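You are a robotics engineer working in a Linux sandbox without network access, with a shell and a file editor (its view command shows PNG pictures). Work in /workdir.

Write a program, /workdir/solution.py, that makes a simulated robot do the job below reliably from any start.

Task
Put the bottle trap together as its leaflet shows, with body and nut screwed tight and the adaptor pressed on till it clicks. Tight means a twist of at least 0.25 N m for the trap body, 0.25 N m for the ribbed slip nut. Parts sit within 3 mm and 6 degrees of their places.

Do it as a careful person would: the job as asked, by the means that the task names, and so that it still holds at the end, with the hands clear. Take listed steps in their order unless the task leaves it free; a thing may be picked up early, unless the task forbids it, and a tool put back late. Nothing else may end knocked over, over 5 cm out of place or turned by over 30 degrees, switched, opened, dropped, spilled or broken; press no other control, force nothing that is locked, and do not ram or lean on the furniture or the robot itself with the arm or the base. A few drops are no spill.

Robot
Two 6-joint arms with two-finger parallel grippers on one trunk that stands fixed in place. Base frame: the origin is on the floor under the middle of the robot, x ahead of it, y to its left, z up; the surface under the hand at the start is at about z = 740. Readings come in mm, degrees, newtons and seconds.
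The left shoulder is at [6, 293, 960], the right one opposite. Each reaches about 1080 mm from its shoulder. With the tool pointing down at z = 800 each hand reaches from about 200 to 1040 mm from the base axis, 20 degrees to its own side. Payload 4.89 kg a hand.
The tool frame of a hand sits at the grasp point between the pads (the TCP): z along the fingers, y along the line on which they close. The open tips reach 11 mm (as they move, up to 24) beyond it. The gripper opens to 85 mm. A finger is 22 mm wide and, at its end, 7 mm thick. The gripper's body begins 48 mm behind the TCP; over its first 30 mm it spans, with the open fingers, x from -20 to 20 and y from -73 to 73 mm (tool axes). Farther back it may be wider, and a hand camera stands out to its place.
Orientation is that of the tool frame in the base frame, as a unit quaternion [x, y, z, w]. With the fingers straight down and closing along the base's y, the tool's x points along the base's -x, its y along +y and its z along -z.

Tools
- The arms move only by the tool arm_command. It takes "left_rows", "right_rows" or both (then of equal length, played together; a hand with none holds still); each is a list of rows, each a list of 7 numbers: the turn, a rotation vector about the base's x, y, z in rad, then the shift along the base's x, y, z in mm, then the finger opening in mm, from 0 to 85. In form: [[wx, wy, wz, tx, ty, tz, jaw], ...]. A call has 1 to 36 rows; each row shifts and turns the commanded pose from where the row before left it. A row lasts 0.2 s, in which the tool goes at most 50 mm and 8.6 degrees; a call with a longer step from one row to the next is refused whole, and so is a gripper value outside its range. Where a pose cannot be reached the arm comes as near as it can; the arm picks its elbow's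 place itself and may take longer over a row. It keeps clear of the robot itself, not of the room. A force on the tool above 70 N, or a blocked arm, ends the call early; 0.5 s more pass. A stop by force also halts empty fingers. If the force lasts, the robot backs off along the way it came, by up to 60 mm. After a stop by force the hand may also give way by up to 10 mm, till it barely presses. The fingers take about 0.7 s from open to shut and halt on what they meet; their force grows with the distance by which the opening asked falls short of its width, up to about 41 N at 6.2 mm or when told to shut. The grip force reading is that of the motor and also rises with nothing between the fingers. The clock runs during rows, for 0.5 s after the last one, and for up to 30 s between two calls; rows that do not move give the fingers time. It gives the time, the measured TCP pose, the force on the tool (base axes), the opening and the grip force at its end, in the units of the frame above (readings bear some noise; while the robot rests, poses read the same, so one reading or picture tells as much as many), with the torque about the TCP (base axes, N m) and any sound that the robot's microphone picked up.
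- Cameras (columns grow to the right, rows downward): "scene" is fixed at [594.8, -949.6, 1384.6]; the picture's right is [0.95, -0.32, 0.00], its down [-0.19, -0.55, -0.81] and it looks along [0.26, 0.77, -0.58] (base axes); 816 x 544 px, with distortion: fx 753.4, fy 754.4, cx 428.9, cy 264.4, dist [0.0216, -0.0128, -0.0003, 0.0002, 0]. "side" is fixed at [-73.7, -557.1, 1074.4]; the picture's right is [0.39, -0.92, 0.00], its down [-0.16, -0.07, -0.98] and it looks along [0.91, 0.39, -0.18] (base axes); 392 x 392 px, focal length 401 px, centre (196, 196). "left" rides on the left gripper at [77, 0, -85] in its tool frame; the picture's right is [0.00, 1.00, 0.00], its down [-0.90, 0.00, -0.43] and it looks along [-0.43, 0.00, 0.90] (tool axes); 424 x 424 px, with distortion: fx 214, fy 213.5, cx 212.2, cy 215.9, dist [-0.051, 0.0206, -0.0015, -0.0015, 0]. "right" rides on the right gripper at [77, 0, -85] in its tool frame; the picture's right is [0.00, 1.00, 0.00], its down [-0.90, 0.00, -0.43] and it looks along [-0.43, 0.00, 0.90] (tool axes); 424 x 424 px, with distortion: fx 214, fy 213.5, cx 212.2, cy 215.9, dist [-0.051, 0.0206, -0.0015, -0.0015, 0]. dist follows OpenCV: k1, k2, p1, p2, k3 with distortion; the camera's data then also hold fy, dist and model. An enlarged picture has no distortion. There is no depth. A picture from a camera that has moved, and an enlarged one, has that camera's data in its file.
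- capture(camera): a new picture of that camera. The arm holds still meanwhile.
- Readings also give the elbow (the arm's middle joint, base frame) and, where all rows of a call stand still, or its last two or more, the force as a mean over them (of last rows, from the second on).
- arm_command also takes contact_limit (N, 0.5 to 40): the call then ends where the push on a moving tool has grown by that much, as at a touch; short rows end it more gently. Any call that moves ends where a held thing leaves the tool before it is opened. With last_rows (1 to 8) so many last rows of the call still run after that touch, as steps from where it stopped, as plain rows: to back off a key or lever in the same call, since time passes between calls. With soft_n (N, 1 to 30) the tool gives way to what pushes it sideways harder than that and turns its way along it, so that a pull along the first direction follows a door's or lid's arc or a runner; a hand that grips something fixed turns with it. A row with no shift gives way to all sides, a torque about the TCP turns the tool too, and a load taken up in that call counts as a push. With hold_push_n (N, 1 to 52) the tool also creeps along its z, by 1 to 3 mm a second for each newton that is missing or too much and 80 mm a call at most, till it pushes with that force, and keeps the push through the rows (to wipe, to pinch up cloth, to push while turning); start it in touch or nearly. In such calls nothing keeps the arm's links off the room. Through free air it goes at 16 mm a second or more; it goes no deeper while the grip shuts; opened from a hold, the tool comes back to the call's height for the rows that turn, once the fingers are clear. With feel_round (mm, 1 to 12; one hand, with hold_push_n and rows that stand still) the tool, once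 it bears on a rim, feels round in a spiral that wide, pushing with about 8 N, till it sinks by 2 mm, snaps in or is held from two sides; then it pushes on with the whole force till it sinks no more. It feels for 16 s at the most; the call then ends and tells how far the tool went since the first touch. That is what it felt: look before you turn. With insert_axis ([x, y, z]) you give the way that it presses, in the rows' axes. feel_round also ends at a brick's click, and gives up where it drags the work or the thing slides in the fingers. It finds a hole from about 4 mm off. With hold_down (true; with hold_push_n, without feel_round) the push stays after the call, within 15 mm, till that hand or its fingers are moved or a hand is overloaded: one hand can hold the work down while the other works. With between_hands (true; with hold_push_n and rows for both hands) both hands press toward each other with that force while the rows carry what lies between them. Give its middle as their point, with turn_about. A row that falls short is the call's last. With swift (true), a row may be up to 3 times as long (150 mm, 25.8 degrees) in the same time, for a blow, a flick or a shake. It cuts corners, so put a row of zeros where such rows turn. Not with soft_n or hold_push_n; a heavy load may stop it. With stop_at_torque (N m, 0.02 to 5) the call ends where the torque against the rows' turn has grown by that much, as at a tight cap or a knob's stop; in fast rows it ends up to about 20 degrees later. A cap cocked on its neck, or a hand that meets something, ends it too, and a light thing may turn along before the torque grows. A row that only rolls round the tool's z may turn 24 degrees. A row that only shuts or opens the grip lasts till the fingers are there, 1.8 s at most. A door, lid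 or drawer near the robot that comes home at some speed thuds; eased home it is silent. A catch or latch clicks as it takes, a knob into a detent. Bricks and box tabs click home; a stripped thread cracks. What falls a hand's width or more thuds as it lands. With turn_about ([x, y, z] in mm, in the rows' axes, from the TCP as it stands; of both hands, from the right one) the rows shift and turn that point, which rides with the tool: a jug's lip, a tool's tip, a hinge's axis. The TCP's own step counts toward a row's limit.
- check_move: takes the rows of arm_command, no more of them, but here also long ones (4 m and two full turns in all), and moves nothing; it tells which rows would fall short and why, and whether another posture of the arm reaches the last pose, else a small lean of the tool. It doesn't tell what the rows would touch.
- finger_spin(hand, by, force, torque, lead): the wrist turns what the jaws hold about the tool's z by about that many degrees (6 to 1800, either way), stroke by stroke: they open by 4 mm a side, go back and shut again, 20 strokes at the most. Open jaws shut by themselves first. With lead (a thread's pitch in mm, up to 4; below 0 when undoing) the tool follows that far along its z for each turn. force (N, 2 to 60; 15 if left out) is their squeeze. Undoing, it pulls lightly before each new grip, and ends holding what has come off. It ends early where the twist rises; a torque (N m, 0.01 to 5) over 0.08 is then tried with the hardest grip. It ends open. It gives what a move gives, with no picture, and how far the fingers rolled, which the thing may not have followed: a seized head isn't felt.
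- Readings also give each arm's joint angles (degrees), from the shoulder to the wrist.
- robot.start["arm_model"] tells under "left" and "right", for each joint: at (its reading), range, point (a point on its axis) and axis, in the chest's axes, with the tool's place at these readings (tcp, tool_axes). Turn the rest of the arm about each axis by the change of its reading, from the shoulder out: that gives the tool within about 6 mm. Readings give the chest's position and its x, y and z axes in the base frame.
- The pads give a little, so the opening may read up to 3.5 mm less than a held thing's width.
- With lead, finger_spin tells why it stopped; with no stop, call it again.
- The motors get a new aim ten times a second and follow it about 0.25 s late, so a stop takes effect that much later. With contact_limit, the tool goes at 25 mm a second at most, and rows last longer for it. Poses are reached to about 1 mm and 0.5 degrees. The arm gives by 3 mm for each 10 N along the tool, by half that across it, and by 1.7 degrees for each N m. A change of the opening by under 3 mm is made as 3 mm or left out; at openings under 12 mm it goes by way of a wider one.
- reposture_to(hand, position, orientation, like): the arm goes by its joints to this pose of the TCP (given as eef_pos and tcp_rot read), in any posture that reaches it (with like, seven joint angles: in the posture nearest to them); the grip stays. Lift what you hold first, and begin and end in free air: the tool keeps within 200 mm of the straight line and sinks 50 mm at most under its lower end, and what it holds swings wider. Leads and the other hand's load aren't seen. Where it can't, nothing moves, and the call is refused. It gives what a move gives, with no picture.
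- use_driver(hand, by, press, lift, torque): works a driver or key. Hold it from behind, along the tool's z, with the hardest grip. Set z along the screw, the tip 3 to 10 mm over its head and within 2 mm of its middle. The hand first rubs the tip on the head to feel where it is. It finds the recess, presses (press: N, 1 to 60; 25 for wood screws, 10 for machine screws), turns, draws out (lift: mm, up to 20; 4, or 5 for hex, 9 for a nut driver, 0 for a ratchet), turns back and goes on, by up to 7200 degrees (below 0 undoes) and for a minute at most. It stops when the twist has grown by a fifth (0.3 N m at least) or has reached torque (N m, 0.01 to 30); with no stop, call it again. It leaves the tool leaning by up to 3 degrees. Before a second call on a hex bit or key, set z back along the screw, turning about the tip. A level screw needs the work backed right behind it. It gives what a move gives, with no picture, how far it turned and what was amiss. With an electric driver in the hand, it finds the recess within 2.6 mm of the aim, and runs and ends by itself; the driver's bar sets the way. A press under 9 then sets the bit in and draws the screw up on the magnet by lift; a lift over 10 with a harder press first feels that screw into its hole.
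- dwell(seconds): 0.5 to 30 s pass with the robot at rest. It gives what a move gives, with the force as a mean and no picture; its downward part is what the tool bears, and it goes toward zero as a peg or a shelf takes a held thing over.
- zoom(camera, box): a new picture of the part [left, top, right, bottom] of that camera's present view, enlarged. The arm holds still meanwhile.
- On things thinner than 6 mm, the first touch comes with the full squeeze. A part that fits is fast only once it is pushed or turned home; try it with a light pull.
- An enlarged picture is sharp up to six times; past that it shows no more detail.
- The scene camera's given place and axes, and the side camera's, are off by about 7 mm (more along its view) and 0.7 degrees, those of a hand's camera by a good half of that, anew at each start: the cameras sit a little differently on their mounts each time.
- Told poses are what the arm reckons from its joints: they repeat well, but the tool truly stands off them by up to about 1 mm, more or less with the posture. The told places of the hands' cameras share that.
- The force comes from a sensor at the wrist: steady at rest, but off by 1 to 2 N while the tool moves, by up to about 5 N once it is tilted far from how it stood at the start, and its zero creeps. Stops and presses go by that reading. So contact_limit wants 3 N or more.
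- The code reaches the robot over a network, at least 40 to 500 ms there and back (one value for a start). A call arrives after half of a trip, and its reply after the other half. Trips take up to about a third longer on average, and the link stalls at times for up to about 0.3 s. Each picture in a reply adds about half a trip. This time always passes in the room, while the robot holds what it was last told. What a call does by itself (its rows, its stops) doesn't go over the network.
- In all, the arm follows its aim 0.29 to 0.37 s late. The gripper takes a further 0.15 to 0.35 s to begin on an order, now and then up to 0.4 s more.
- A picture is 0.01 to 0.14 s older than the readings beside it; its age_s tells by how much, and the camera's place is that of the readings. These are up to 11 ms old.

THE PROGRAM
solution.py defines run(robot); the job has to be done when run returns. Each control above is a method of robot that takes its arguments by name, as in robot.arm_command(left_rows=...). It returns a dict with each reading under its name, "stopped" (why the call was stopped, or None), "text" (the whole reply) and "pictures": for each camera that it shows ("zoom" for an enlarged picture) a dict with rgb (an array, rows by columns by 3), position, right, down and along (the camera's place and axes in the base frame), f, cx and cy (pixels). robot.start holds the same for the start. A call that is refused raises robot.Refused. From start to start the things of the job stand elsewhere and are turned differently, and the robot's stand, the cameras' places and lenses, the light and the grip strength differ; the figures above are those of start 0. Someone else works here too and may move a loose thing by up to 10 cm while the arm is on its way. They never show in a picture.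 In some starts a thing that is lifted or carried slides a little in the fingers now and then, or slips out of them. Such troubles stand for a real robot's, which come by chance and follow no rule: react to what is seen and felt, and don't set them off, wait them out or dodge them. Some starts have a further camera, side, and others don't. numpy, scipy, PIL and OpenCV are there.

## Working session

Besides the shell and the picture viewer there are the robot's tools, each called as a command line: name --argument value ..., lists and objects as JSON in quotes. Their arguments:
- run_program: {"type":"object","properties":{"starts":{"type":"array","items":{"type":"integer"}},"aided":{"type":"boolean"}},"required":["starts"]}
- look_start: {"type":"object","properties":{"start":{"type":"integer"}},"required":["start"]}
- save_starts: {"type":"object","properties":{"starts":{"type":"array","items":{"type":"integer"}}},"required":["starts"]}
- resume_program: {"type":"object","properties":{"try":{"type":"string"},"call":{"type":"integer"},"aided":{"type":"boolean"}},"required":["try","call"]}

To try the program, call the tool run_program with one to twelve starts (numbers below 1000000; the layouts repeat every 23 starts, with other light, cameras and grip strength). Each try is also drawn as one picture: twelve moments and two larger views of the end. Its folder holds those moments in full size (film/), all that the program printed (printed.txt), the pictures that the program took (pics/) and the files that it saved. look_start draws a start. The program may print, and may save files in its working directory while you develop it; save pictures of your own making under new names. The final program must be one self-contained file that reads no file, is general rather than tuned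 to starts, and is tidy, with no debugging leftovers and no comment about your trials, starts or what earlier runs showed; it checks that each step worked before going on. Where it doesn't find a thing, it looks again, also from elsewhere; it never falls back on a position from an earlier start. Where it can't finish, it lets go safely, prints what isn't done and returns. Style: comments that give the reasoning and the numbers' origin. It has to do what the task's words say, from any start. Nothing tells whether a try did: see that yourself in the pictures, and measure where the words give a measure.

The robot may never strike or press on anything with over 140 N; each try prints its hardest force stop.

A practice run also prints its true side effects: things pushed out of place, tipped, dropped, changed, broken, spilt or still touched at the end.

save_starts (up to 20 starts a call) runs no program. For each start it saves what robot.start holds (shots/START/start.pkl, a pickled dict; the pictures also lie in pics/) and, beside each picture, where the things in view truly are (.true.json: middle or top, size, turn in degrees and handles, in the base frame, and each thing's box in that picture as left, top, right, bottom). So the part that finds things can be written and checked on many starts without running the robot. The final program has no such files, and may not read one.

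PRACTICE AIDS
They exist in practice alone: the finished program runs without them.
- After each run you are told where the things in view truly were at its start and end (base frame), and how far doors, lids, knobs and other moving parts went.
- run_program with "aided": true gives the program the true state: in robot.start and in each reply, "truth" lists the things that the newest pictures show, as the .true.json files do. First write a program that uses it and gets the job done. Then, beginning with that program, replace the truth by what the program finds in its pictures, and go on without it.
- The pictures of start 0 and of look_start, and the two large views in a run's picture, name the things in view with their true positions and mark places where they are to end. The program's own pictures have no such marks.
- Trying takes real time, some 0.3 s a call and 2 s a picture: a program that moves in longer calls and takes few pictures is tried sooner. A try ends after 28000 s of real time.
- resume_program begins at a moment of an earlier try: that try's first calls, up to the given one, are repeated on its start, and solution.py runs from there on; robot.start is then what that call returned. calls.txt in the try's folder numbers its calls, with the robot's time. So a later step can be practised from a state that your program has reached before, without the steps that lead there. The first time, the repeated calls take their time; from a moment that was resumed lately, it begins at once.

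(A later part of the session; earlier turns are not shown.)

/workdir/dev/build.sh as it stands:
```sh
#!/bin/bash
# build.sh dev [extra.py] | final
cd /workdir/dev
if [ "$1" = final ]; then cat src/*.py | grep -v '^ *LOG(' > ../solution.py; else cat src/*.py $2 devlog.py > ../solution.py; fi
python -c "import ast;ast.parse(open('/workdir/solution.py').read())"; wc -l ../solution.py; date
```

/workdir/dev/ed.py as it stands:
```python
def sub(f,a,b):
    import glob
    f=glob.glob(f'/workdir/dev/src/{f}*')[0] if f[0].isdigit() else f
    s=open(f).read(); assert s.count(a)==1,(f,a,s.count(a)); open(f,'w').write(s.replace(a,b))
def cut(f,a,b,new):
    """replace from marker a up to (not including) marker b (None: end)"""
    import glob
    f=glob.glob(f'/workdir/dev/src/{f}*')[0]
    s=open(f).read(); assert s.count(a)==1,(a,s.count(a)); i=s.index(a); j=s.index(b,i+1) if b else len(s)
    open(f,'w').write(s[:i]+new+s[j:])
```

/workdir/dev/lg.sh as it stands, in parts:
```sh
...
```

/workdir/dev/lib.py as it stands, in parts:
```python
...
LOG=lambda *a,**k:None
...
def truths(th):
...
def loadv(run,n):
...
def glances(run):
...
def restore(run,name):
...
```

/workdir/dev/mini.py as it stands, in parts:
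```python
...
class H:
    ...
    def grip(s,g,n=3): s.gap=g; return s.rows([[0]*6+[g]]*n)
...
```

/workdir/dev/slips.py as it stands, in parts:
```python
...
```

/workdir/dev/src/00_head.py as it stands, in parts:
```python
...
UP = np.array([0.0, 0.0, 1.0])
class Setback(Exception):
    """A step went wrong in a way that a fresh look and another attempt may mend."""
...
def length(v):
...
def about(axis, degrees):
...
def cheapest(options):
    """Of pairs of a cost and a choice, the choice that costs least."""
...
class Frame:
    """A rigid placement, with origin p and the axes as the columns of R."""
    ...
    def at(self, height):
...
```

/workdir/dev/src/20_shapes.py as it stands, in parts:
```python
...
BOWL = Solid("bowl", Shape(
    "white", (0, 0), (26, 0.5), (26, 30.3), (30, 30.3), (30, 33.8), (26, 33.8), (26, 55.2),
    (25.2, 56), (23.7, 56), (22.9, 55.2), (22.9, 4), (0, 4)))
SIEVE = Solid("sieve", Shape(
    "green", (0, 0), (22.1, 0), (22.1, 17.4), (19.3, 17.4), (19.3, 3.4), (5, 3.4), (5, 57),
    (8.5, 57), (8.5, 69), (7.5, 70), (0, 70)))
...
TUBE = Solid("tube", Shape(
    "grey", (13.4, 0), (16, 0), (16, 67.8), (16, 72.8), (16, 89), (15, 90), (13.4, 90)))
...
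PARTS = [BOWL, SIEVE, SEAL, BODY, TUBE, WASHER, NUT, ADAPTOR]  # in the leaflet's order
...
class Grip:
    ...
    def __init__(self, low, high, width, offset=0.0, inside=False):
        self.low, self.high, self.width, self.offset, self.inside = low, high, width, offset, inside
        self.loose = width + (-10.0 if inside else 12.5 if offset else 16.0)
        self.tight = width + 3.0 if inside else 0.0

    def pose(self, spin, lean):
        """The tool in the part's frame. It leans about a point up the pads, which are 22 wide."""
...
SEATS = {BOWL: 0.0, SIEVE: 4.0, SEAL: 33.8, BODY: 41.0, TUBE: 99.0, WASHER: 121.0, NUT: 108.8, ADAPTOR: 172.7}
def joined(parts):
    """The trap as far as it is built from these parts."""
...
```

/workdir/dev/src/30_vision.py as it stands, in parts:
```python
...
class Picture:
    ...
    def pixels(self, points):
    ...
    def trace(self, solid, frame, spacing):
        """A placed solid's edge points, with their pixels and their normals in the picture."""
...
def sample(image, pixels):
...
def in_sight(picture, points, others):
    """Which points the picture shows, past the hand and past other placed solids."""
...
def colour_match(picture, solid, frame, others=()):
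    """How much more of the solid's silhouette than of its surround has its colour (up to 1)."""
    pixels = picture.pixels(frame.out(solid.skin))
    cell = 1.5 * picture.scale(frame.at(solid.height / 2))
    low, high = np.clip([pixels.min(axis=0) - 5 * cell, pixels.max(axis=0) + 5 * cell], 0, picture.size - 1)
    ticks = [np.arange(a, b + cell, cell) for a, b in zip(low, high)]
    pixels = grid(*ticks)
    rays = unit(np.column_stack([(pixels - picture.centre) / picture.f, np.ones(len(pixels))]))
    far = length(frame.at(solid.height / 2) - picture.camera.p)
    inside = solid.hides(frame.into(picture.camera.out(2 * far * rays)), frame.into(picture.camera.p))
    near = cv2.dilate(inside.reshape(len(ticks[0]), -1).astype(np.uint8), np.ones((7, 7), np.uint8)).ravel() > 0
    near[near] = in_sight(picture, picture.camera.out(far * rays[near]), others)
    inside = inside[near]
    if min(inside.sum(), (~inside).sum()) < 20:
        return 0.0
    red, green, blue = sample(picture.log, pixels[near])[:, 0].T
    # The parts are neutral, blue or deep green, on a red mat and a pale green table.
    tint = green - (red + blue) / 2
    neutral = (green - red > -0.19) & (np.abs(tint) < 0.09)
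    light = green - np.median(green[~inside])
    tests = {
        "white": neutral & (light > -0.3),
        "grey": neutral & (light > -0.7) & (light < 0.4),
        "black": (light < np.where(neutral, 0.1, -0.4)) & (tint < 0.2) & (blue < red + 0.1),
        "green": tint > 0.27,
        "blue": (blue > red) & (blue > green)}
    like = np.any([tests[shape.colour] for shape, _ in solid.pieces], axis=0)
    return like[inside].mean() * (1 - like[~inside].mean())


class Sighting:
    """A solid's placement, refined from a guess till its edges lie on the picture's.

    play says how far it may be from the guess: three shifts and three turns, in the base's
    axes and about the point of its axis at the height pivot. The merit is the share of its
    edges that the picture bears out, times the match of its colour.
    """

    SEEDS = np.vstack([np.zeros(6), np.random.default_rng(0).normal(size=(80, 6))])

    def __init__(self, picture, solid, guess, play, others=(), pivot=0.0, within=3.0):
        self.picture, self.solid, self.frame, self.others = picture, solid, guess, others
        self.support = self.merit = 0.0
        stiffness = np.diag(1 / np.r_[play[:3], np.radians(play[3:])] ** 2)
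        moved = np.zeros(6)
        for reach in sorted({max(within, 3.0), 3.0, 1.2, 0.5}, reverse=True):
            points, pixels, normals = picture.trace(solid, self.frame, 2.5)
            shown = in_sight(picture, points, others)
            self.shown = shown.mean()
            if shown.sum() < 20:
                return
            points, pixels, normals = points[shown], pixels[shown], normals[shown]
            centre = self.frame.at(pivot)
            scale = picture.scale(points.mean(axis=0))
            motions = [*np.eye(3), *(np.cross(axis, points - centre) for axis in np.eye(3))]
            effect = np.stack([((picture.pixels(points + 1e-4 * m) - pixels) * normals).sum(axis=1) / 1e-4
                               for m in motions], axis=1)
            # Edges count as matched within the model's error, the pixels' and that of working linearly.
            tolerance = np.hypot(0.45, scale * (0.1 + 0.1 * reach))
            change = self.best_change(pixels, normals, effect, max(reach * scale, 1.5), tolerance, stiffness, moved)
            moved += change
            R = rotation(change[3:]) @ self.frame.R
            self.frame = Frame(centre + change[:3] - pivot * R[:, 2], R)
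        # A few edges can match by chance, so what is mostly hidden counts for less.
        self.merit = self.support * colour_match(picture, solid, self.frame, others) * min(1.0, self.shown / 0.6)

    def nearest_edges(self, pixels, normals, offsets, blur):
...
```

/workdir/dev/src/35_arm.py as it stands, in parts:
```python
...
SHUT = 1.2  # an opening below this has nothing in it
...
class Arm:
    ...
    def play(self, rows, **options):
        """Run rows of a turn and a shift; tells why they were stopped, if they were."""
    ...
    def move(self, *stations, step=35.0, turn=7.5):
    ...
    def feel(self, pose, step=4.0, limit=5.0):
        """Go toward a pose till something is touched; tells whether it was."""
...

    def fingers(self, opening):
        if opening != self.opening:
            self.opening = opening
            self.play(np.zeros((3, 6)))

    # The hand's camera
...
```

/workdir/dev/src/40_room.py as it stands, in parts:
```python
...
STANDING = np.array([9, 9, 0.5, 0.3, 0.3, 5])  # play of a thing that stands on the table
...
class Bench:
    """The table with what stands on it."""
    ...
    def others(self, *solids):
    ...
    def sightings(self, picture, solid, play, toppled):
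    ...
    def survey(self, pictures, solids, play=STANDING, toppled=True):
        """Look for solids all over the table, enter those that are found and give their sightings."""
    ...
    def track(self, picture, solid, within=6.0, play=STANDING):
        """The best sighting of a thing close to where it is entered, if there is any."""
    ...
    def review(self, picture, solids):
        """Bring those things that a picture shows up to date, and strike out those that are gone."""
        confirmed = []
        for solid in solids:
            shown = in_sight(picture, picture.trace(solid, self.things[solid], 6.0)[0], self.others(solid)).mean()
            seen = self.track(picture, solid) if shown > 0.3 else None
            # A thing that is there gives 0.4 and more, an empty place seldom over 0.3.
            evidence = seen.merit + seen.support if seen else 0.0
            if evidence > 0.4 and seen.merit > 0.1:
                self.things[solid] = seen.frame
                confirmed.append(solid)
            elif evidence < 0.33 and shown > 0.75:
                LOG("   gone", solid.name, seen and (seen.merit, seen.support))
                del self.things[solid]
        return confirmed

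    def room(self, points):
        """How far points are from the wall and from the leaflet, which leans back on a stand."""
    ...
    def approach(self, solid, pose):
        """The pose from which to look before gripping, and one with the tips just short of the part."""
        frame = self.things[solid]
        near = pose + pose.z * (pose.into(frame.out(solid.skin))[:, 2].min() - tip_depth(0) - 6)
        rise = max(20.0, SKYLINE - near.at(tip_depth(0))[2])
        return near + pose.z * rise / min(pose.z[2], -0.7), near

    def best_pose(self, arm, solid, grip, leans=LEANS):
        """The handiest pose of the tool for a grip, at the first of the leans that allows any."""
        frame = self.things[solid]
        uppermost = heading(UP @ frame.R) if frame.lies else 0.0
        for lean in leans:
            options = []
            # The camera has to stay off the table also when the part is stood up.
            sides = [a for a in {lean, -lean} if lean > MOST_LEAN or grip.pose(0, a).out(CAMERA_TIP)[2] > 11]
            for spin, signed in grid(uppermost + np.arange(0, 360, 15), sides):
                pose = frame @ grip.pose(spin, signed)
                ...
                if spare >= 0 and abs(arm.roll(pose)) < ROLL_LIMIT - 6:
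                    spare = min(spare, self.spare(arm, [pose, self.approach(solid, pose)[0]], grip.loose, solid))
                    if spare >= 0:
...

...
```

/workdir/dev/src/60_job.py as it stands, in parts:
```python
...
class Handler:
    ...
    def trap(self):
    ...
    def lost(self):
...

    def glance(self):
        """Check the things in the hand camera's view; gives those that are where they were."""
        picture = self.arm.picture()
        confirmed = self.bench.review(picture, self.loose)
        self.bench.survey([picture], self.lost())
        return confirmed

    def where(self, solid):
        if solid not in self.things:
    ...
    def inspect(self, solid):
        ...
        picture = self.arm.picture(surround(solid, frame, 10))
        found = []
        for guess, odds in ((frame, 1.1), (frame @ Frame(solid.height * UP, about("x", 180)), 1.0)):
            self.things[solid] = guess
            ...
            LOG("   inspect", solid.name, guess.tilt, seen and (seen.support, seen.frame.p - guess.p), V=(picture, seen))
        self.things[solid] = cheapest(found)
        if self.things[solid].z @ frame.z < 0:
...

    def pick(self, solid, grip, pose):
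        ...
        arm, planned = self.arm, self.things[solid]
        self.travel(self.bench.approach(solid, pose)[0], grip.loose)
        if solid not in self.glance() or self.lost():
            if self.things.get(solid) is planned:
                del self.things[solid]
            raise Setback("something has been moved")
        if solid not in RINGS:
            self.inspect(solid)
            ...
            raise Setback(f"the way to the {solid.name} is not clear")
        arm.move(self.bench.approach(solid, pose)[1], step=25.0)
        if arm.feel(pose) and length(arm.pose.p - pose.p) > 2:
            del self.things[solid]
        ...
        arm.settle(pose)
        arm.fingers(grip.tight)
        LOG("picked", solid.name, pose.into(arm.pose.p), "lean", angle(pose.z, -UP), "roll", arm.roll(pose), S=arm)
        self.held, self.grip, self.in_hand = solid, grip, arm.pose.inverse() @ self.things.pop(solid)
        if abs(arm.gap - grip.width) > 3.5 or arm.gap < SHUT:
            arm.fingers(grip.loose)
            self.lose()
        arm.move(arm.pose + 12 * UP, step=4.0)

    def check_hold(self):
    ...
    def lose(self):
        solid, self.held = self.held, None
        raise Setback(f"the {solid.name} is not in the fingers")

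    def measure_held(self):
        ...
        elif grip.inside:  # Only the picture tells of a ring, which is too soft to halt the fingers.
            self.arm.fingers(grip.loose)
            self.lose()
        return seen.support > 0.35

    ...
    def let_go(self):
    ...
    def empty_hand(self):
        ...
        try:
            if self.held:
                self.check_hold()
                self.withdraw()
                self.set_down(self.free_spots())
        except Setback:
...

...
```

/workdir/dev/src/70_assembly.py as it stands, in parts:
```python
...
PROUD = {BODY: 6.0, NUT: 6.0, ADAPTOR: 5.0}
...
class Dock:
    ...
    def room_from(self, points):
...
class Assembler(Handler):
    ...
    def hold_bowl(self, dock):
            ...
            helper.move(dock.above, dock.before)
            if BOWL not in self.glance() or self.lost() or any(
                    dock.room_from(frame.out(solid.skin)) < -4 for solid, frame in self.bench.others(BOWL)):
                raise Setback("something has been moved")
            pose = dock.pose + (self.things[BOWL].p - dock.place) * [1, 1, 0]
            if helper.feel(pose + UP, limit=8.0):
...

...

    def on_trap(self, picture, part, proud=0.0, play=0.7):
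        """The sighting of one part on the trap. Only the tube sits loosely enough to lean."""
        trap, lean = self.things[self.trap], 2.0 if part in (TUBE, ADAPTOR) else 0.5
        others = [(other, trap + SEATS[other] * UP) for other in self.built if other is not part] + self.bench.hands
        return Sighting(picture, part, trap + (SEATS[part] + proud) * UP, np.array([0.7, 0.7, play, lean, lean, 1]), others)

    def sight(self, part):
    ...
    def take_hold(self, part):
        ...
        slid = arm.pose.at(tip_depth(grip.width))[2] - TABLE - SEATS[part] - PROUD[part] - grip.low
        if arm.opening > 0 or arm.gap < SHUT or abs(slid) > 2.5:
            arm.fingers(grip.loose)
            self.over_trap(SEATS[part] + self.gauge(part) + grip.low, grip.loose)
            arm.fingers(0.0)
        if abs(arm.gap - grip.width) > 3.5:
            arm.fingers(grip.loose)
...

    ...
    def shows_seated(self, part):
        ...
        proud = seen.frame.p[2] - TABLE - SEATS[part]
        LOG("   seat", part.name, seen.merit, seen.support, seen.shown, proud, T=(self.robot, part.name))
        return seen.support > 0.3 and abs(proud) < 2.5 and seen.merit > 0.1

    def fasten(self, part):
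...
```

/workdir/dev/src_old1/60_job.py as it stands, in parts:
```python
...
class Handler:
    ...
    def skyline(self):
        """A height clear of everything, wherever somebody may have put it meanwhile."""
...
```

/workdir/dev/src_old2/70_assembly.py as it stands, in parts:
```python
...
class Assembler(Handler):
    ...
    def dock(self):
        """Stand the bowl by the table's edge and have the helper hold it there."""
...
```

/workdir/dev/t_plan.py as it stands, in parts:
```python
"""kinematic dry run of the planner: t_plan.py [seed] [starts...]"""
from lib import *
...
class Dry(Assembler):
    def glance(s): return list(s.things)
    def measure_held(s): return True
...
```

View /workdir/dev/m1.png

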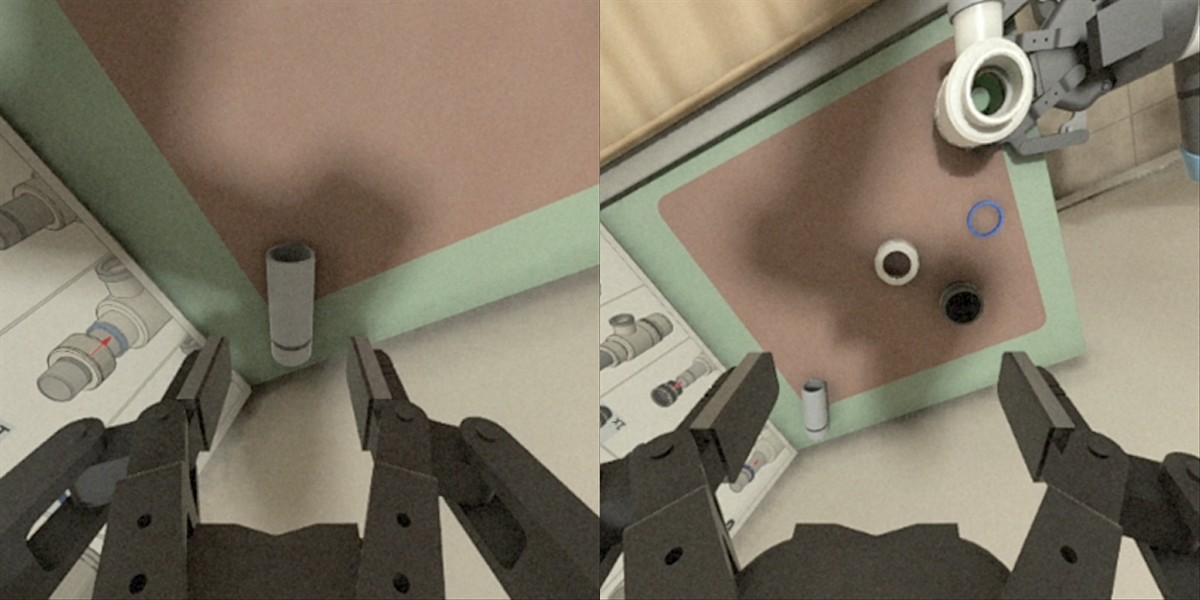

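```bash
cd /workdir/dev; python - <<'E'
from lib import *
run='/workdir/runs/033_start57'
J=restore('033_start57',200)
for k,j,pic,th in glances(run):
    if k in(200,233):
        for s in list(J.bench.sightings(pic,TUBE,STANDING,True)):
            if s.merit>.06: print(k,s.frame.at(45),s.frame.z,s.merit,s.support,colour_match(pic,TUBE,s.frame))
        q=pic.pixels(np.array([[1032.3,-316,772],[1022.3,-286,740],[1042.3,-346,740]]));print(sample(cv2.GaussianBlur(pic.log,(0,0),2),q)[:,0])
E
```

```text
200 [1053.81 -308.37  756.3 ] [ 0.95  0.32 -0.01] 0.11402320146940373 0.2863906579666238 0.3981386902735218
200 [1057.43 -337.17  755.99] [-0.32  0.94  0.04] 0.08899924830497956 0.3162222586103279 0.28144523632237706
200 [1033.55 -315.09  756.29] [0.95 0.31 0.  ] 0.0793783158282109 0.5633459780817012 0.14090509015171984
[[4.48 4.44 4.31]
 [4.12 4.07 3.82]
 [4.21 4.28 4.03]]
233 [1033.39 -314.58  756.27] [0.95 0.31 0.  ] 0.0762460591690332 0.544720330596705 0.13997285374957585
233 [ 992.36 -328.34  784.95] [ 0.  0. -1.] 0.06249242406073837 0.1855236168354146 0.33684349802310015
[[4.47 4.44 4.31]
 [4.11 4.06 3.82]
 [4.18 4.27 4.01]]
```

```bash
cd /workdir/dev; python - <<'E'
from ed import *
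sub('30','''(light > -0.7) & (light < 0.4),''','''(light > -0.7) & (light < 0.9),''')
sub('70','''        others = [(other, trap + SEATS[other] * UP) for other in self.built if other is not part] + self.bench.hands
        return Sighting(picture, part, trap + (SEATS[part] + proud) * UP, np.array([0.7, 0.7, play, lean, lean, 1]), others)
''','''        others = [(other, trap + SEATS[other] * trap.z) for other in self.built if other is not part] + self.bench.hands
        return Sighting(picture, part, trap + SEATS[part] * trap.z, np.array([0.7, 0.7, play, lean, lean, 1]), others)
''')
sub('70','def on_trap(self, picture, part, proud=0.0, play=0.7):','def on_trap(self, picture, part, play=0.7):')
E
cat > t_col.py <<'E'
from lib import *
out={}
for run in sorted(r for a in sys.argv[1:] for r in glob.glob('/workdir/runs/%s*'%a)):
    last=None
    for k,j,pic,th in glances(run):
        if last is not None and length(last-j.arm.pose.p)<5 or k<25: continue
        last=j.arm.pose.p
        T=truths({n:t for n,t in th.items() if t.get('tilt')==0 and t['foot_top_z'][0]<=740})
        b=Bench(j.bench.mat,T)
        for s,f in T.items():
            if s is BOWL and SIEVE not in T: continue
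            if in_sight(pic,pic.trace(s,f,6.)[0],b.others(s)).mean()<.9: continue
            x=b.track(pic,s,4)
            out.setdefault(s.name,[]).append((round(x.merit,2),round(x.support,2),run[-11:],k,int(length(f.p-pic.camera.p))) if x else (0,0,run[-11:],k,0))
for n,l in out.items():
    l.sort();print(n,len(l),np.percentile([x[0] for x in l],[2,10,50]),np.percentile([x[1] for x in l],[2,10,50]),*[' '.join(map(str,x))+';' for x in l[:4]])
E
timeout 570 python t_col.py 033 > /tmp/a & timeout 570 python t_col.py 031 032; wait; cat /tmp/a
```

```text
bowl 33 [0.14 0.19 0.31] [0.32 0.38 0.46] 0.07 0.3 032_start56 33 401; 0.18 0.48 032_start55 88 418; 0.19 0.34 031_start50 43 286; 0.19 0.47 032_start55 110 417;
sieve 37 [0.21 0.3  0.43] [0.39 0.41 0.5 ] 0.2 0.41 032_start56 42 396; 0.21 0.45 032_start56 86 364; 0.23 0.43 032_start56 63 404; 0.3 0.4 031_start52 75 223;
seal 42 [0.15 0.28 0.34] [0.31 0.4  0.49] 0.12 0.29 032_start56 120 220; 0.16 0.32 032_start56 155 217; 0.28 0.38 031_start50 84 221; 0.28 0.44 031_start50 27 379;
washer 62 [0.07 0.18 0.4 ] [0.2  0.38 0.46] 0.0 0.12 031_start52 162 294; 0.07 0.21 031_start52 166 304; 0.09 0.2 031_start48 136 292; 0.16 0.4 031_start52 48 312;
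body 23 [0.26 0.31 0.4 ] [0.38 0.43 0.5 ] 0.26 0.47 032_start55 110 442; 0.27 0.44 032_start55 66 435; 0.31 0.43 031_start50 103 223; 0.31 0.53 032_start55 218 230;
nut 98 [0.18 0.21 0.34] [0.39 0.42 0.5 ] 0.14 0.46 032_start55 49 231; 0.18 0.51 032_start55 32 214; 0.18 0.53 032_start55 47 228; 0.18 0.53 032_start55 160 227;
adaptor 93 [0.11 0.15 0.25] [0.27 0.33 0.49] 0.11 0.22 031_start50 111 372; 0.11 0.51 031_start46 34 366; 0.11 0.57 031_start52 220 365; 0.11 0.62 032_start55 66 362;
tube 36 [0.12 0.15 0.35] [0.4  0.45 0.54] 0.11 0.46 031_start46 36 252; 0.12 0.43 032_start55 66 374; 0.14 0.42 032_start55 110 377; 0.14 0.54 032_start56 217 204;
bowl 26 [0.17 0.2  0.29] [0.34 0.39 0.42] 0.16 0.39 033_start62 70 224; 0.18 0.32 033_start67 40 299; 0.19 0.37 033_start62 52 356; 0.2 0.38 033_start57 40 292;
sieve 23 [0.24 0.27 0.36] [0.33 0.37 0.44] 0.24 0.39 033_start62 52 375; 0.25 0.32 033_start59 49 361; 0.27 0.43 033_start59 94 221; 0.28 0.37 033_start65 66 225;
washer 66 [0.13 0.2  0.38] [0.33 0.38 0.44] 0.01 0.12 033_start58 106 273; 0.12 0.31 033_start58 156 352; 0.16 0.39 033_start65 133 312; 0.17 0.44 033_start65 138 326;
nut 63 [0.19 0.28 0.35] [0.36 0.41 0.49] 0.18 0.33 033_start65 184 368; 0.19 0.35 033_start65 162 370; 0.2 0.44 033_start64 51 317; 0.21 0.47 033_start64 121 440;
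seal 28 [0.18 0.27 0.32] [0.31 0.37 0.42] 0.13 0.28 033_start64 25 230; 0.23 0.34 033_start66 83 268; 0.26 0.37 033_start62 39 257; 0.27 0.37 033_start66 33 231;
adaptor 91 [0.15 0.17 0.24] [0.25 0.28 0.4 ] 0.13 0.63 033_start64 42 275; 0.14 0.25 033_start57 217 390; 0.15 0.25 033_start57 206 390; 0.15 0.25 033_start57 249 390;
body 22 [0.21 0.24 0.33] [0.37 0.4  0.45] 0.21 0.37 033_start65 88 272; 0.22 0.4 033_start65 108 273; 0.24 0.41 033_start65 42 358; 0.26 0.37 033_start62 52 376;
tube 21 [0.18 0.24 0.34] [0.36 0.41 0.51] 0.14 0.41 033_start66 156 240; 0.23 0.36 033_start62 52 374; 0.24 0.42 033_start62 169 236; 0.26 0.42 033_start59 39 242;
```

```bash
cd /workdir/dev; python - <<'E'
from ed import *
sub('30','''        self.support = self.merit = 0.0
''','''        self.support = self.colour = self.merit = self.evidence = 0.0
''')
sub('30','''        # A few edges can match by chance, so what is mostly hidden counts for less.
        self.merit = self.support * colour_match(picture, solid, self.frame, others) * min(1.0, self.shown / 0.6)
''','''        self.colour = colour_match(picture, solid, self.frame, others)
        # Up to 0.3 of the edges can match by chance, so what is mostly hidden counts for less.
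        self.evidence = (self.support - 0.3) * len(points)
        self.merit = self.support * max(self.colour, self.support - 0.15) * min(1.0, self.shown / 0.6)
''')
sub('30','''The merit is the share of its
    edges that the picture bears out, times the match of its colour.''','''The support is the share of its
    edges that the picture bears out; the merit also goes by its colour, unless the edges leave no doubt.''')
cut('60','        found = []\n        for guess, odds in','        self.things[solid] = cheapest(found)','''        found = [(0.0, frame)]
        for guess, odds in ((frame, 1.15), (frame @ Frame(solid.height * UP, about("x", 180)), 1.0)):
            self.things[solid] = guess
            seen = self.bench.track(picture, solid, 4.0)
            found += [(-odds * seen.evidence, seen.frame)] if seen else []
            LOG("   inspect", solid.name, guess.tilt, seen and (seen.evidence, seen.support, seen.frame.p - guess.p), V=(picture, seen))
''')
sub('20','''        self.tight = width + 3.0 if inside else 0.0
''','''        # 9 mm short of the width gives the full squeeze; shutting further would flick a slipping part away.
        self.tight = width + 3.0 if inside else max(0.0, width - 9.0)
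''')
sub('60','''        arm.move(arm.pose + 12 * UP, step=4.0)
''','''        # High enough for the fingertips to pass over the part, should it slip out.
        arm.move(arm.pose + (grip.high - grip.low + 6) * UP, step=5.0)
''')
sub('60','''            arm.fingers(grip.loose)
            self.lose()
        # High''','''            self.lose()
        # High''')
sub('60','''            self.arm.fingers(grip.loose)
            self.lose()
''','''            self.lose()
''')
sub('60','''        solid, self.held = self.held, None
        raise Setback(f"the {solid.name} is not in the fingers")
''','''        """Open the fingers, which may still pinch an edge of what has slipped."""
        solid = self.held
        self.let_go()
        raise Setback(f"the {solid.name} is not in the fingers")
''')
sub('70','''        if arm.opening > 0 or arm.gap < SHUT or abs(slid) > 2.5:''','''        if arm.opening != grip.tight or arm.gap < grip.width - 5 or abs(slid) > 2.5:''')
sub('70','''            arm.fingers(0.0)
        if abs(arm.gap''','''            arm.fingers(grip.tight)
        if abs(arm.gap''')
E
cat > t_seat.py <<'E'
from lib import *
out={}
for run in sorted(r for a in sys.argv[1:] for r in glob.glob('/workdir/runs/%s*'%a)):
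    L=open(run+'/log.txt').read().split('\n')
    f=sorted(glob.glob(run+'/state*_3.pkl'))[0];J=restore(run.split('/')[-1],f.split('state')[-1].split('_')[0])
    for i,l in enumerate(L):
        if l.startswith(' trap ') and L[i+1].split()[0] in('rim','seat'):
            pic,sol,fr,tool,g=loadv(run,int(l.split('v')[-1]));n=len(sol.pieces)-(len(sol.pieces)>3)
            seat=L[i+1].split()[0]=='seat';n+=not seat;part=PARTS[n-1]
            if part in PROUD: continue
            J.built=PARTS[:n];J.expected=[joined(J.built)];J.things[J.trap]=fr
            s=J.on_trap(pic,part,play=2.)
            out.setdefault((part.name,seat),[]).append('%d/%d'%(100*s.support,100*s.colour))
        if l.startswith(' inspect bowl') and 'None' not in l:
            pic,sol,fr,tool,g=loadv(run,int(l.split('v')[-1]));out.setdefault(('bowl',fr.tilt<9),[]).append('%d'%Sighting(pic,sol,fr,STANDING).evidence)
for k in sorted(out): print(k,*out[k])
E
python t_seat.py 031 033
```

```text
('bowl', np.False_) 13 30 61 28 57 30 40 28 17 10 16
('bowl', np.True_) 112 152 138 147 138 153 160 123 109 127 99
('seal', False) 47/8 53/18 48/6 51/4 56/11 49/18 51/9 46/6 44/13 48/17 46/10 47/6 46/6 45/9
('seal', True) 62/43 71/44 66/42 47/38 74/40 60/41 59/36 67/41 76/44 69/41 62/39 56/39 56/38 58/40
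('sieve', False) 11/0 11/0 14/0 10/0 14/0 12/0 12/0 13/0 12/0 13/0 13/0 9/0 12/0 13/0
('sieve', True) 55/54 69/45 64/49 55/51 65/51 54/54 56/47 66/49 62/65 57/54 54/52 54/50 56/47 53/51
('tube', False) 25/36 31/45 30/42 33/43 30/75 22/43 39/46 27/31 27/41 28/56 26/42 26/53
('tube', True) 62/25 77/43 69/24 68/34 64/37 72/39 71/29 66/28 70/37 66/33 65/37 64/33
('washer', False) 0/0 0/0 0/0 0/0 0/0 0/0 0/0 0/0 0/0 0/0 0/0 0/0
('washer', True) 68/92 73/95 71/96 75/95 48/92 72/95 66/88 72/94 54/78 70/93 55/93 60/97 63/90 47/88 67/96
```

```bash
cd /workdir/dev; python - <<'E'
from ed import *
sub('70','''        LOG("   seat", part.name, seen.merit, seen.support, seen.shown, proud, T=(self.robot, part.name))
        return seen.support > 0.3 and abs(proud) < 2.5 and seen.merit > 0.1
''','''        LOG("   seat", part.name, seen.support, seen.colour, seen.shown, proud, T=(self.robot, part.name))
        # The trap's own edges can pass for a ring's, and its shade for the tube's grey.
        return abs(proud) < 2.5 and (seen.support > 0.5 if part is TUBE else seen.support > 0.35 and seen.colour > 0.26)
''')
sub('60','''        arm.move(self.bench.approach(solid, pose)[1], step=25.0)
        if arm.feel(pose) and''','''        if arm.feel(pose) and''')
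sub('60','self.bench.approach(solid, pose)[0]','self.bench.approach(solid, pose)')
sub('40','self.approach(solid, pose)[0]','self.approach(solid, pose)')
sub('40','''        """The pose from which to look before gripping, and one with the tips just short of the part."""''','''        """The pose from which to look before gripping: back along the fingers, past the part and the skyline."""''')
sub('40','-0.7), near','-0.7)')
sub('60','''            if self.held:
                self.check_hold()
''','''            if self.held:
                self.arm.rest()
                self.check_hold()
''')
sub('35','''    def fingers(self, opening):
        if opening != self.opening:
            self.opening = opening
            self.play(np.zeros((3, 6)))
''','''    def rest(self):
        self.play(np.zeros((3, 6)))

    def fingers(self, opening):
        if opening != self.opening:
            self.opening = opening
            self.rest()
''')
# scene camera only points the way
sub('60','''        confirmed = self.bench.review(picture, self.loose)
        self.bench.survey([picture], self.lost())
''','''        confirmed = self.bench.review(picture, self.loose)
        if target not in confirmed:
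            self.things.pop(target, None)
        self.bench.survey([picture], self.lost())
''')
sub('60','''    def glance(self):
        """Check the things in the hand camera's view; gives those that are where they were."""''','''    def glance(self, target):
        """Make sure that the target and the other things in the hand camera's view are where they were."""''')
sub('60','''        return confirmed

    def where''','''        if target not in confirmed or self.lost():
            raise Setback("something has been moved")

    def where''')
sub('60','''        if solid not in self.glance() or self.lost():
            if self.things.get(solid) is planned:
                del self.things[solid]
            raise Setback("something has been moved")
''','''        self.glance(solid)
''')
sub('70','''            if BOWL not in self.glance() or self.lost() or any(
                    dock.room_from(frame.out(solid.skin)) < -4 for solid, frame in self.bench.others(BOWL)):
                raise Setback("something has been moved")
''','''            self.glance(BOWL)
            if any(dock.room_from(frame.out(solid.skin)) < -4 for solid, frame in self.bench.others(BOWL)):
                raise Setback("something is in the helper's way")
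''')
sub('t_plan.py','def glance(s): return list(s.things)','def glance(s,t): pass')
E
./build.sh dev
```

```text
1796 ../solution.py
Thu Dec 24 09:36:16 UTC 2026
```

run_program --starts '[68,69,72,73,76,77,80,83,84,86]' --aided true

```text
start 68: the program ran to its end; ended at 570 s after 244 calls; force stops 0; side effects: none; picture: runs/034_start68/film.png
truly, at the start (base frame, mm): trap bowl middle [851.0, -175.0, 768.0], turned 120.0 degrees; scrap sieve middle [712.0, -326.0, 775.0], turned 15.0 degrees; bowl seal middle [817.0, -353.0, 743.0], turned 134.0 degrees; inlet tube middle [1007.0, -296.0, 785.0], turned -170.0 degrees; tube washer middle [916.0, -325.0, 743.0], turned 58.0 degrees; trap body middle [623.0, -146.0, 780.0], turned -113.0 degrees; ribbed slip nut middle [931.0, -238.0, 752.0], turned 138.0 degrees; waste adaptor middle [904.0, -95.0, 758.0], turned -43.0 degrees; wooden linen tray middle [608.0, -495.0, 751.0], turned -135.0 degrees; hand towel middle [410.0, -597.0, 760.0], its own corners [[505.0, -635.0, 741.0], [473.0, -543.0, 741.0], [255.0, -598.0, 741.0], [425.0, -579.0, 768.0]], 24% lying open
truly, at the end (base frame, mm): trap bowl middle [741.0, -89.0, 768.0], turned 120.0 degrees; scrap sieve middle [741.0, -89.0, 779.0], turned -59.0 degrees; bowl seal middle [742.0, -89.0, 777.0], turned 148.0 degrees; inlet tube middle [741.0, -89.0, 884.0], turned 174.0 degrees; tube washer middle [741.0, -89.0, 864.0], turned 84.0 degrees; trap body middle [738.0, -103.0, 821.0], turned -106.0 degrees; ribbed slip nut middle [741.0, -89.0, 860.0], turned 131.0 degrees; waste adaptor middle [741.0, -89.0, 931.0], turned -133.0 degrees; wooden linen tray middle [608.0, -495.0, 751.0], turned -135.0 degrees

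start 69: the program ran to its end; ended at 668 s after 281 calls; force stops 0; side effects: none; picture: runs/034_start69/film.png
truly, at the start (base frame, mm): trap bowl middle [826.0, -227.0, 768.0], turned -31.0 degrees; scrap sieve middle [733.0, -166.0, 775.0], turned -12.0 degrees; bowl seal middle [947.0, -335.0, 743.0], turned -54.0 degrees; inlet tube middle [882.0, -109.0, 785.0], turned 115.0 degrees; tube washer middle [784.0, -344.0, 743.0], turned -15.0 degrees; trap body middle [845.0, -410.0, 780.0], turned -151.0 degrees; ribbed slip nut middle [687.0, -328.0, 752.0], turned -142.0 degrees; waste adaptor middle [664.0, -232.0, 758.0], turned 77.0 degrees; wooden linen tray middle [573.0, -530.0, 751.0], turned -135.0 degrees; hand towel middle [374.0, -633.0, 760.0], its own corners [[469.0, -670.0, 741.0], [438.0, -578.0, 741.0], [220.0, -633.0, 741.0], [390.0, -614.0, 768.0]], 24% lying open
truly, at the end (base frame, mm): trap bowl middle [565.0, -259.0, 768.0], turned -33.0 degrees; scrap sieve middle [564.0, -258.0, 779.0], turned -130.0 degrees; bowl seal middle [565.0, -259.0, 777.0], turned -86.0 degrees; inlet tube middle [565.0, -258.0, 884.0], turned 32.0 degrees; tube washer middle [565.0, -259.0, 864.0], turned 5.0 degrees; trap body middle [552.0, -266.0, 821.0], turned -149.0 degrees; ribbed slip nut middle [565.0, -259.0, 860.0], turned 154.0 degrees; waste adaptor middle [565.0, -258.0, 931.0], turned 62.0 degrees; wooden linen tray middle [573.0, -530.0, 751.0], turned -135.0 degrees

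start 72: the program ran to its end; ended at 638 s after 253 calls; force stops 0; side effects: none; picture: runs/034_start72/film.png
truly, at the start (base frame, mm): trap bowl middle [814.0, -380.0, 768.0], turned -127.0 degrees; scrap sieve middle [911.0, -442.0, 775.0], turned -134.0 degrees; bowl seal middle [938.0, -325.0, 743.0], turned -95.0 degrees; inlet tube middle [806.0, -488.0, 785.0], turned -128.0 degrees; tube washer middle [906.0, -195.0, 743.0], turned 132.0 degrees; trap body middle [642.0, -314.0, 780.0], turned -14.0 degrees; ribbed slip nut middle [809.0, -239.0, 752.0], turned -28.0 degrees; waste adaptor middle [762.0, -179.0, 758.0], turned -63.0 degrees; wooden linen tray middle [643.0, -601.0, 751.0], turned -135.0 degrees; hand towel middle [445.0, -703.0, 760.0], its own corners [[540.0, -741.0, 741.0], [509.0, -649.0, 741.0], [290.0, -704.0, 741.0], [461.0, -685.0, 768.0]], 24% lying open
truly, at the end (base frame, mm): trap bowl middle [693.0, -273.0, 768.0], turned -135.0 degrees; scrap sieve middle [693.0, -272.0, 779.0], turned 128.0 degrees; bowl seal middle [693.0, -273.0, 777.0], turned -103.0 degrees; inlet tube middle [693.0, -274.0, 884.0], turned -156.0 degrees; tube washer middle [693.0, -273.0, 864.0], turned 144.0 degrees; trap body middle [704.0, -282.0, 821.0], turned -37.0 degrees; ribbed slip nut middle [693.0, -273.0, 860.0], turned -95.0 degrees; waste adaptor middle [693.0, -274.0, 931.0], turned -123.0 degrees; wooden linen tray middle [643.0, -601.0, 751.0], turned -135.0 degrees

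start 73: the program ran to its end; ended at 673 s after 268 calls; force stops 0; side effects: none; picture: runs/034_start73/film.png
truly, at the start (base frame, mm): trap bowl middle [659.0, -188.0, 768.0], turned 141.0 degrees; scrap sieve middle [897.0, -77.0, 775.0], turned -64.0 degrees; bowl seal middle [872.0, -245.0, 743.0], turned -88.0 degrees; inlet tube middle [750.0, -270.0, 785.0], turned -70.0 degrees; tube washer middle [965.0, -115.0, 743.0], turned 137.0 degrees; trap body middle [927.0, -347.0, 780.0], turned 143.0 degrees; ribbed slip nut middle [727.0, -128.0, 752.0], turned -123.0 degrees; waste adaptor middle [848.0, -150.0, 758.0], turned -137.0 degrees; wooden linen tray middle [643.0, -460.0, 751.0], turned -135.0 degrees; hand towel middle [445.0, -562.0, 760.0], its own corners [[540.0, -600.0, 741.0], [509.0, -508.0, 741.0], [290.0, -562.0, 741.0], [461.0, -544.0, 768.0]], 24% lying open
truly, at the end (base frame, mm): trap bowl middle [633.0, -188.0, 768.0], turned 140.0 degrees; scrap sieve middle [632.0, -188.0, 779.0], turned -155.0 degrees; bowl seal middle [633.0, -188.0, 777.0], turned -88.0 degrees; inlet tube middle [633.0, -188.0, 884.0], turned -123.0 degrees; tube washer middle [632.0, -188.0, 864.0], turned 25.0 degrees; trap body middle [621.0, -179.0, 821.0], turned 143.0 degrees; ribbed slip nut middle [633.0, -188.0, 860.0], turned 164.0 degrees; waste adaptor middle [633.0, -188.0, 931.0], turned -153.0 degrees; wooden linen tray middle [643.0, -460.0, 751.0], turned -135.0 degrees

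start 76: the program ran to its end; ended at 638 s after 263 calls; force stops 0; side effects: none; picture: runs/034_start76/film.png
truly, at the start (base frame, mm): trap bowl middle [788.0, -66.0, 768.0], turned 166.0 degrees; scrap sieve middle [847.0, -204.0, 775.0], turned 75.0 degrees; bowl seal middle [626.0, -213.0, 743.0], turned 145.0 degrees; inlet tube middle [776.0, -400.0, 785.0], turned 139.0 degrees; tube washer middle [679.0, -322.0, 743.0], turned -162.0 degrees; trap body middle [917.0, -316.0, 780.0], turned 22.0 degrees; ribbed slip nut middle [778.0, -292.0, 752.0], turned -51.0 degrees; waste adaptor middle [754.0, -172.0, 758.0], turned 72.0 degrees; wooden linen tray middle [573.0, -530.0, 751.0], turned -135.0 degrees; hand towel middle [374.0, -633.0, 760.0], its own corners [[469.0, -671.0, 741.0], [438.0, -579.0, 741.0], [219.0, -633.0, 741.0], [390.0, -614.0, 768.0]], 24% lying open
truly, at the end (base frame, mm): trap bowl middle [697.0, -126.0, 768.0], turned 164.0 degrees; scrap sieve middle [697.0, -127.0, 779.0], turned -3.0 degrees; bowl seal middle [697.0, -126.0, 777.0], turned 173.0 degrees; inlet tube middle [697.0, -126.0, 884.0], turned 124.0 degrees; tube washer middle [697.0, -127.0, 864.0], turned -147.0 degrees; trap body middle [711.0, -121.0, 821.0], turned 24.0 degrees; ribbed slip nut middle [698.0, -126.0, 860.0], turned -95.0 degrees; waste adaptor middle [697.0, -126.0, 931.0], turned 68.0 degrees; wooden linen tray middle [573.0, -530.0, 751.0], turned -135.0 degrees

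start 77: the program ran to its end; ended at 698 s after 322 calls; force stops 0; side effects: none; picture: runs/034_start77/film.png
truly, at the start (base frame, mm): trap bowl middle [895.0, -208.0, 768.0], turned -149.0 degrees; scrap sieve middle [826.0, -288.0, 775.0], turned -142.0 degrees; bowl seal middle [815.0, -71.0, 743.0], turned 21.0 degrees; inlet tube middle [702.0, -265.0, 785.0], turned -32.0 degrees; tube washer middle [931.0, -333.0, 743.0], turned 173.0 degrees; trap body middle [1000.0, -248.0, 780.0], turned 0.0 degrees; ribbed slip nut middle [793.0, -171.0, 752.0], turned -43.0 degrees; waste adaptor middle [901.0, -28.0, 758.0], turned -166.0 degrees; hand towel middle [480.0, -597.0, 760.0], its own corners [[575.0, -635.0, 741.0], [544.0, -543.0, 741.0], [326.0, -598.0, 741.0], [496.0, -579.0, 768.0]], 24% lying open; wooden linen tray middle [679.0, -495.0, 751.0], turned -135.0 degrees
truly, at the end (base frame, mm): trap bowl middle [692.0, -208.0, 768.0], turned -153.0 degrees; scrap sieve middle [692.0, -208.0, 779.0], turned 139.0 degrees; bowl seal middle [691.0, -209.0, 777.0], turned -10.0 degrees; inlet tube middle [692.0, -209.0, 884.0], turned -50.0 degrees; tube washer middle [692.0, -208.0, 864.0], turned -170.0 degrees; trap body middle [704.0, -216.0, 821.0], turned -33.0 degrees; ribbed slip nut middle [692.0, -208.0, 860.0], turned 29.0 degrees; waste adaptor middle [692.0, -209.0, 931.0], turned 105.0 degrees; wooden linen tray middle [679.0, -495.0, 751.0], turned -135.0 degrees

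start 80: the program ran to its end; ended at 617 s after 228 calls; force stops 0; side effects: none; picture: runs/034_start80/film.png
truly, at the start (base frame, mm): trap bowl middle [864.0, -250.0, 768.0], turned 46.0 degrees; scrap sieve middle [720.0, -320.0, 775.0], turned 138.0 degrees; bowl seal middle [866.0, -107.0, 743.0], turned -65.0 degrees; inlet tube middle [919.0, -365.0, 785.0], turned -160.0 degrees; tube washer middle [701.0, -207.0, 743.0], turned 33.0 degrees; trap body middle [851.0, -470.0, 780.0], turned 27.0 degrees; ribbed slip nut middle [781.0, -283.0, 752.0], turned 52.0 degrees; waste adaptor middle [798.0, -195.0, 758.0], turned -129.0 degrees; wooden linen tray middle [608.0, -566.0, 751.0], turned -135.0 degrees; hand towel middle [410.0, -668.0, 760.0], its own corners [[505.0, -706.0, 741.0], [473.0, -614.0, 741.0], [255.0, -668.0, 741.0], [425.0, -650.0, 768.0]], 24% lying open
truly, at the end (base frame, mm): trap bowl middle [620.0, -276.0, 768.0], turned 44.0 degrees; scrap sieve middle [619.0, -276.0, 779.0], turned 30.0 degrees; bowl seal middle [620.0, -275.0, 777.0], turned 157.0 degrees; inlet tube middle [619.0, -275.0, 884.0], turned 153.0 degrees; tube washer middle [619.0, -276.0, 864.0], turned 123.0 degrees; trap body middle [632.0, -270.0, 821.0], turned 26.0 degrees; ribbed slip nut middle [620.0, -276.0, 860.0], turned 31.0 degrees; waste adaptor middle [619.0, -275.0, 931.0], turned -143.0 degrees; wooden linen tray middle [608.0, -566.0, 751.0], turned -135.0 degrees

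start 83: the program ran to its end; ended at 687 s after 282 calls; force stops 0; side effects: none; picture: runs/034_start83/film.png
truly, at the start (base frame, mm): trap bowl middle [688.0, 388.0, 768.0], turned 18.0 degrees; scrap sieve middle [414.0, 385.0, 775.0], turned -168.0 degrees; bowl seal middle [513.0, 449.0, 743.0], turned -90.0 degrees; inlet tube middle [478.0, 348.0, 785.0], turned -36.0 degrees; tube washer middle [678.0, 536.0, 743.0], turned -51.0 degrees; trap body middle [382.0, 460.0, 780.0], turned 176.0 degrees; ribbed slip nut middle [549.0, 533.0, 752.0], turned -121.0 degrees; waste adaptor middle [458.0, 253.0, 758.0], turned -77.0 degrees; wooden linen tray middle [580.0, 30.0, 751.0], turned -90.0 degrees; hand towel middle [512.0, -183.0, 760.0], its own corners [[606.0, -142.0, 741.0], [519.0, -99.0, 741.0], [403.0, -292.0, 741.0], [510.0, -159.0, 768.0]], 24% lying open
truly, at the end (base frame, mm): trap bowl middle [359.0, 296.0, 768.0], turned 12.0 degrees; scrap sieve middle [358.0, 296.0, 779.0], turned 84.0 degrees; bowl seal middle [358.0, 296.0, 777.0], turned 144.0 degrees; inlet tube middle [358.0, 297.0, 884.0], turned -52.0 degrees; tube washer middle [358.0, 297.0, 864.0], turned -169.0 degrees; trap body middle [349.0, 307.0, 821.0], turned 131.0 degrees; ribbed slip nut middle [359.0, 296.0, 860.0], turned 120.0 degrees; waste adaptor middle [358.0, 297.0, 931.0], turned -90.0 degrees; wooden linen tray middle [580.0, 30.0, 751.0], turned -90.0 degrees; hand towel middle [512.0, -183.0, 760.0], its own corners [[606.0, -142.0, 741.0], [519.0, -99.0, 741.0], [403.0, -292.0, 741.0], [510.0, -159.0, 768.0]], 24% lying open

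start 84: the program ran to its end; ended at 734 s after 279 calls; force stops 0; side effects: none; picture: runs/034_start84/film.png
truly, at the start (base frame, mm): trap bowl middle [853.0, -271.0, 768.0], turned -178.0 degrees; scrap sieve middle [947.0, -353.0, 775.0], turned -29.0 degrees; bowl seal middle [941.0, -143.0, 743.0], turned 130.0 degrees; inlet tube middle [755.0, -60.0, 785.0], turned -15.0 degrees; tube washer middle [776.0, -204.0, 743.0], turned 51.0 degrees; trap body middle [1070.0, -156.0, 780.0], turned -47.0 degrees; ribbed slip nut middle [874.0, -21.0, 752.0], turned 155.0 degrees; waste adaptor middle [718.0, -124.0, 758.0], turned 11.0 degrees; wooden linen tray middle [679.0, -424.0, 751.0], turned -135.0 degrees; hand towel middle [480.0, -527.0, 760.0], its own corners [[575.0, -564.0, 741.0], [544.0, -472.0, 741.0], [326.0, -527.0, 741.0], [496.0, -508.0, 768.0]], 24% lying open
truly, at the end (base frame, mm): trap bowl middle [684.0, -142.0, 768.0], turned -160.0 degrees; scrap sieve middle [684.0, -141.0, 779.0], turned -120.0 degrees; bowl seal middle [684.0, -141.0, 777.0], turned 13.0 degrees; inlet tube middle [684.0, -141.0, 884.0], turned -65.0 degrees; tube washer middle [684.0, -142.0, 864.0], turned 112.0 degrees; trap body middle [677.0, -154.0, 821.0], turned -121.0 degrees; ribbed slip nut middle [684.0, -142.0, 860.0], turned 112.0 degrees; waste adaptor middle [684.0, -141.0, 931.0], turned 15.0 degrees; wooden linen tray middle [679.0, -424.0, 751.0], turned -135.0 degrees

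start 86: the program ran to its end; ended at 614 s after 272 calls; force stops 0; side effects: none; picture: runs/034_start86/film.png
truly, at the start (base frame, mm): trap bowl middle [757.0, 336.0, 768.0], turned 128.0 degrees; scrap sieve middle [609.0, 458.0, 775.0], turned -96.0 degrees; bowl seal middle [732.0, 477.0, 743.0], turned 70.0 degrees; inlet tube middle [602.0, 211.0, 785.0], turned -31.0 degrees; tube washer middle [710.0, 258.0, 743.0], turned 7.0 degrees; trap body middle [536.0, 424.0, 780.0], turned -96.0 degrees; ribbed slip nut middle [618.0, 379.0, 752.0], turned 158.0 degrees; waste adaptor middle [530.0, 231.0, 758.0], turned -9.0 degrees; wooden linen tray middle [680.0, 30.0, 751.0], turned -90.0 degrees; hand towel middle [612.0, -183.0, 760.0], its own corners [[706.0, -142.0, 741.0], [619.0, -99.0, 741.0], [503.0, -292.0, 741.0], [610.0, -159.0, 768.0]], 24% lying open
truly, at the end (base frame, mm): trap bowl middle [478.0, 305.0, 768.0], turned 128.0 degrees; scrap sieve middle [478.0, 305.0, 779.0], turned -171.0 degrees; bowl seal middle [478.0, 304.0, 777.0], turned -36.0 degrees; inlet tube middle [478.0, 305.0, 884.0], turned -18.0 degrees; tube washer middle [478.0, 304.0, 864.0], turned 7.0 degrees; trap body middle [465.0, 310.0, 821.0], turned 160.0 degrees; ribbed slip nut middle [478.0, 305.0, 860.0], turned 85.0 degrees; waste adaptor middle [478.0, 305.0, 931.0], turned -3.0 degrees; hand towel middle [612.0, -183.0, 760.0], its own corners [[706.0, -142.0, 741.0], [619.0, -99.0, 741.0], [503.0, -292.0, 741.0], [610.0, -159.0, 768.0]], 24% lying open; wooden linen tray middle [680.0, 30.0, 751.0], turned -90.0 degrees
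```

```bash
cd /workdir/dev; ./lg.sh 034 | grep -v ^cpu; python slips.py 034
```

```text
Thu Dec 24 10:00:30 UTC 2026
== runs/034_start68
== runs/034_start69
 coax 57.15 | #182 t417 z949.7 F[0.7, 0.1, -0.5] g36.0/0  touch  {washer [566, -259] y5.0 t0 [861, 868]}
 coax -0.45 | #188 t431 z892.1 F[-0.3, 0.9, 0.9] g36.0/0   {washer [566, -259] y5.0 t0 [861, 868]}
SETBACK stopped in row 9 SLIP | #205 t460 z861.6 F[0, 0.8, 0.5] g40.1/0    {nut [673, -322] y168.0 t0 [740, 763]}
== runs/034_start72
 coax 0.16 | #182 t431 z892.7 F[0.8, -0.2, 0.3] g36.0/0   {washer [693, -275] y142.0 t1 [861, 868]}
 coax -0.04 | #188 t446 z892.5 F[1, -0.3, 0.6] g36.0/0   {washer [693, -275] y142.0 t1 [861, 868]}
== runs/034_start73
 gone bowl (0.00 0.04)
SETBACK something has been moved | #41 t89 z929.6 F[0.3, 0.5, 0.2] g68.4/0   {bowl [681, -246] y141.0 t0 [740, 796]}
== runs/034_start76
 coax 57.35 | #193 t434 z949.9 F[-0.1, -0.6, -0.7] g36.0/0  touch  {washer [698, -128] y-147.0 t0 [861, 868]}
 coax -0.25 | #199 t448 z892.3 F[0.2, -0.3, -0.5] g36.0/0   {washer [698, -128] y-147.0 t0 [861, 868]}
== runs/034_start77
SETBACK stopped in row 6 SLIP | #115 t216 z850.5 F[1.3, 0.2, -1.1] g29.6/0    {body [974, -240] y-2.0 t0 [740, 820]}
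SETBACK stopped in row 6 SLIP | #247 t567 z805.4 F[1.1, 0.2, -0.6] g39.6/0    {adaptor [907, -26] y-165.0 t0 [740, 776]}
SETBACK stopped in row 12 SLIP | #281 t625 z813.0 F[0.5, -0.4, 0.3] g39.6/0    {adaptor [792, -145] y149.0 t0 [740, 776]}
== runs/034_start80
== runs/034_start83
SETBACK stopped in row 11 SLIP | #29 t73 z824.7 F[0.1, 0.6, -0.3] g42.9/0    {bowl [611, 370] y16.0 t0 [740, 796]}
== runs/034_start84
SETBACK the adaptor is not in the fingers | #28 t75 z780.8 F[0.2, 0.3, 0.7] g65.1/0   {bowl [853, -271] y-178.0 t0 [740, 796]}
== runs/034_start86
/034_start69 205 row 9 of 21 z [24. 36. 48. 60. 72. 72.] moved [-17.   4.  72.] nut [ 687 -328  766] [ 673 -322  752] 0
/034_start77 115 row 6 of 6 z [ 4.  8. 13. 17. 21. 21.] moved [ 0.  0. 21.] body [ 999 -249  780] [ 974 -240  780] 0
/034_start77 247 row 6 of 6 z [ 5.  9. 14. 18. 23. 23.] moved [-1. -0. 24.] adaptor [902 -28 758] [907 -26 758] 0
/034_start77 281 row 12 of 34 z [ 0.  0.  0.  0.  0. 12.] moved [ -48. -127.    9.] adaptor [835 -39 781] [ 792 -145  758] 0
/034_start83 29 row 11 of 36 z [ 0.  0.  0.  0.  0. 12.] moved [-117.  -32.    2.] bowl [688 388 786] [611 370 768] 0
```

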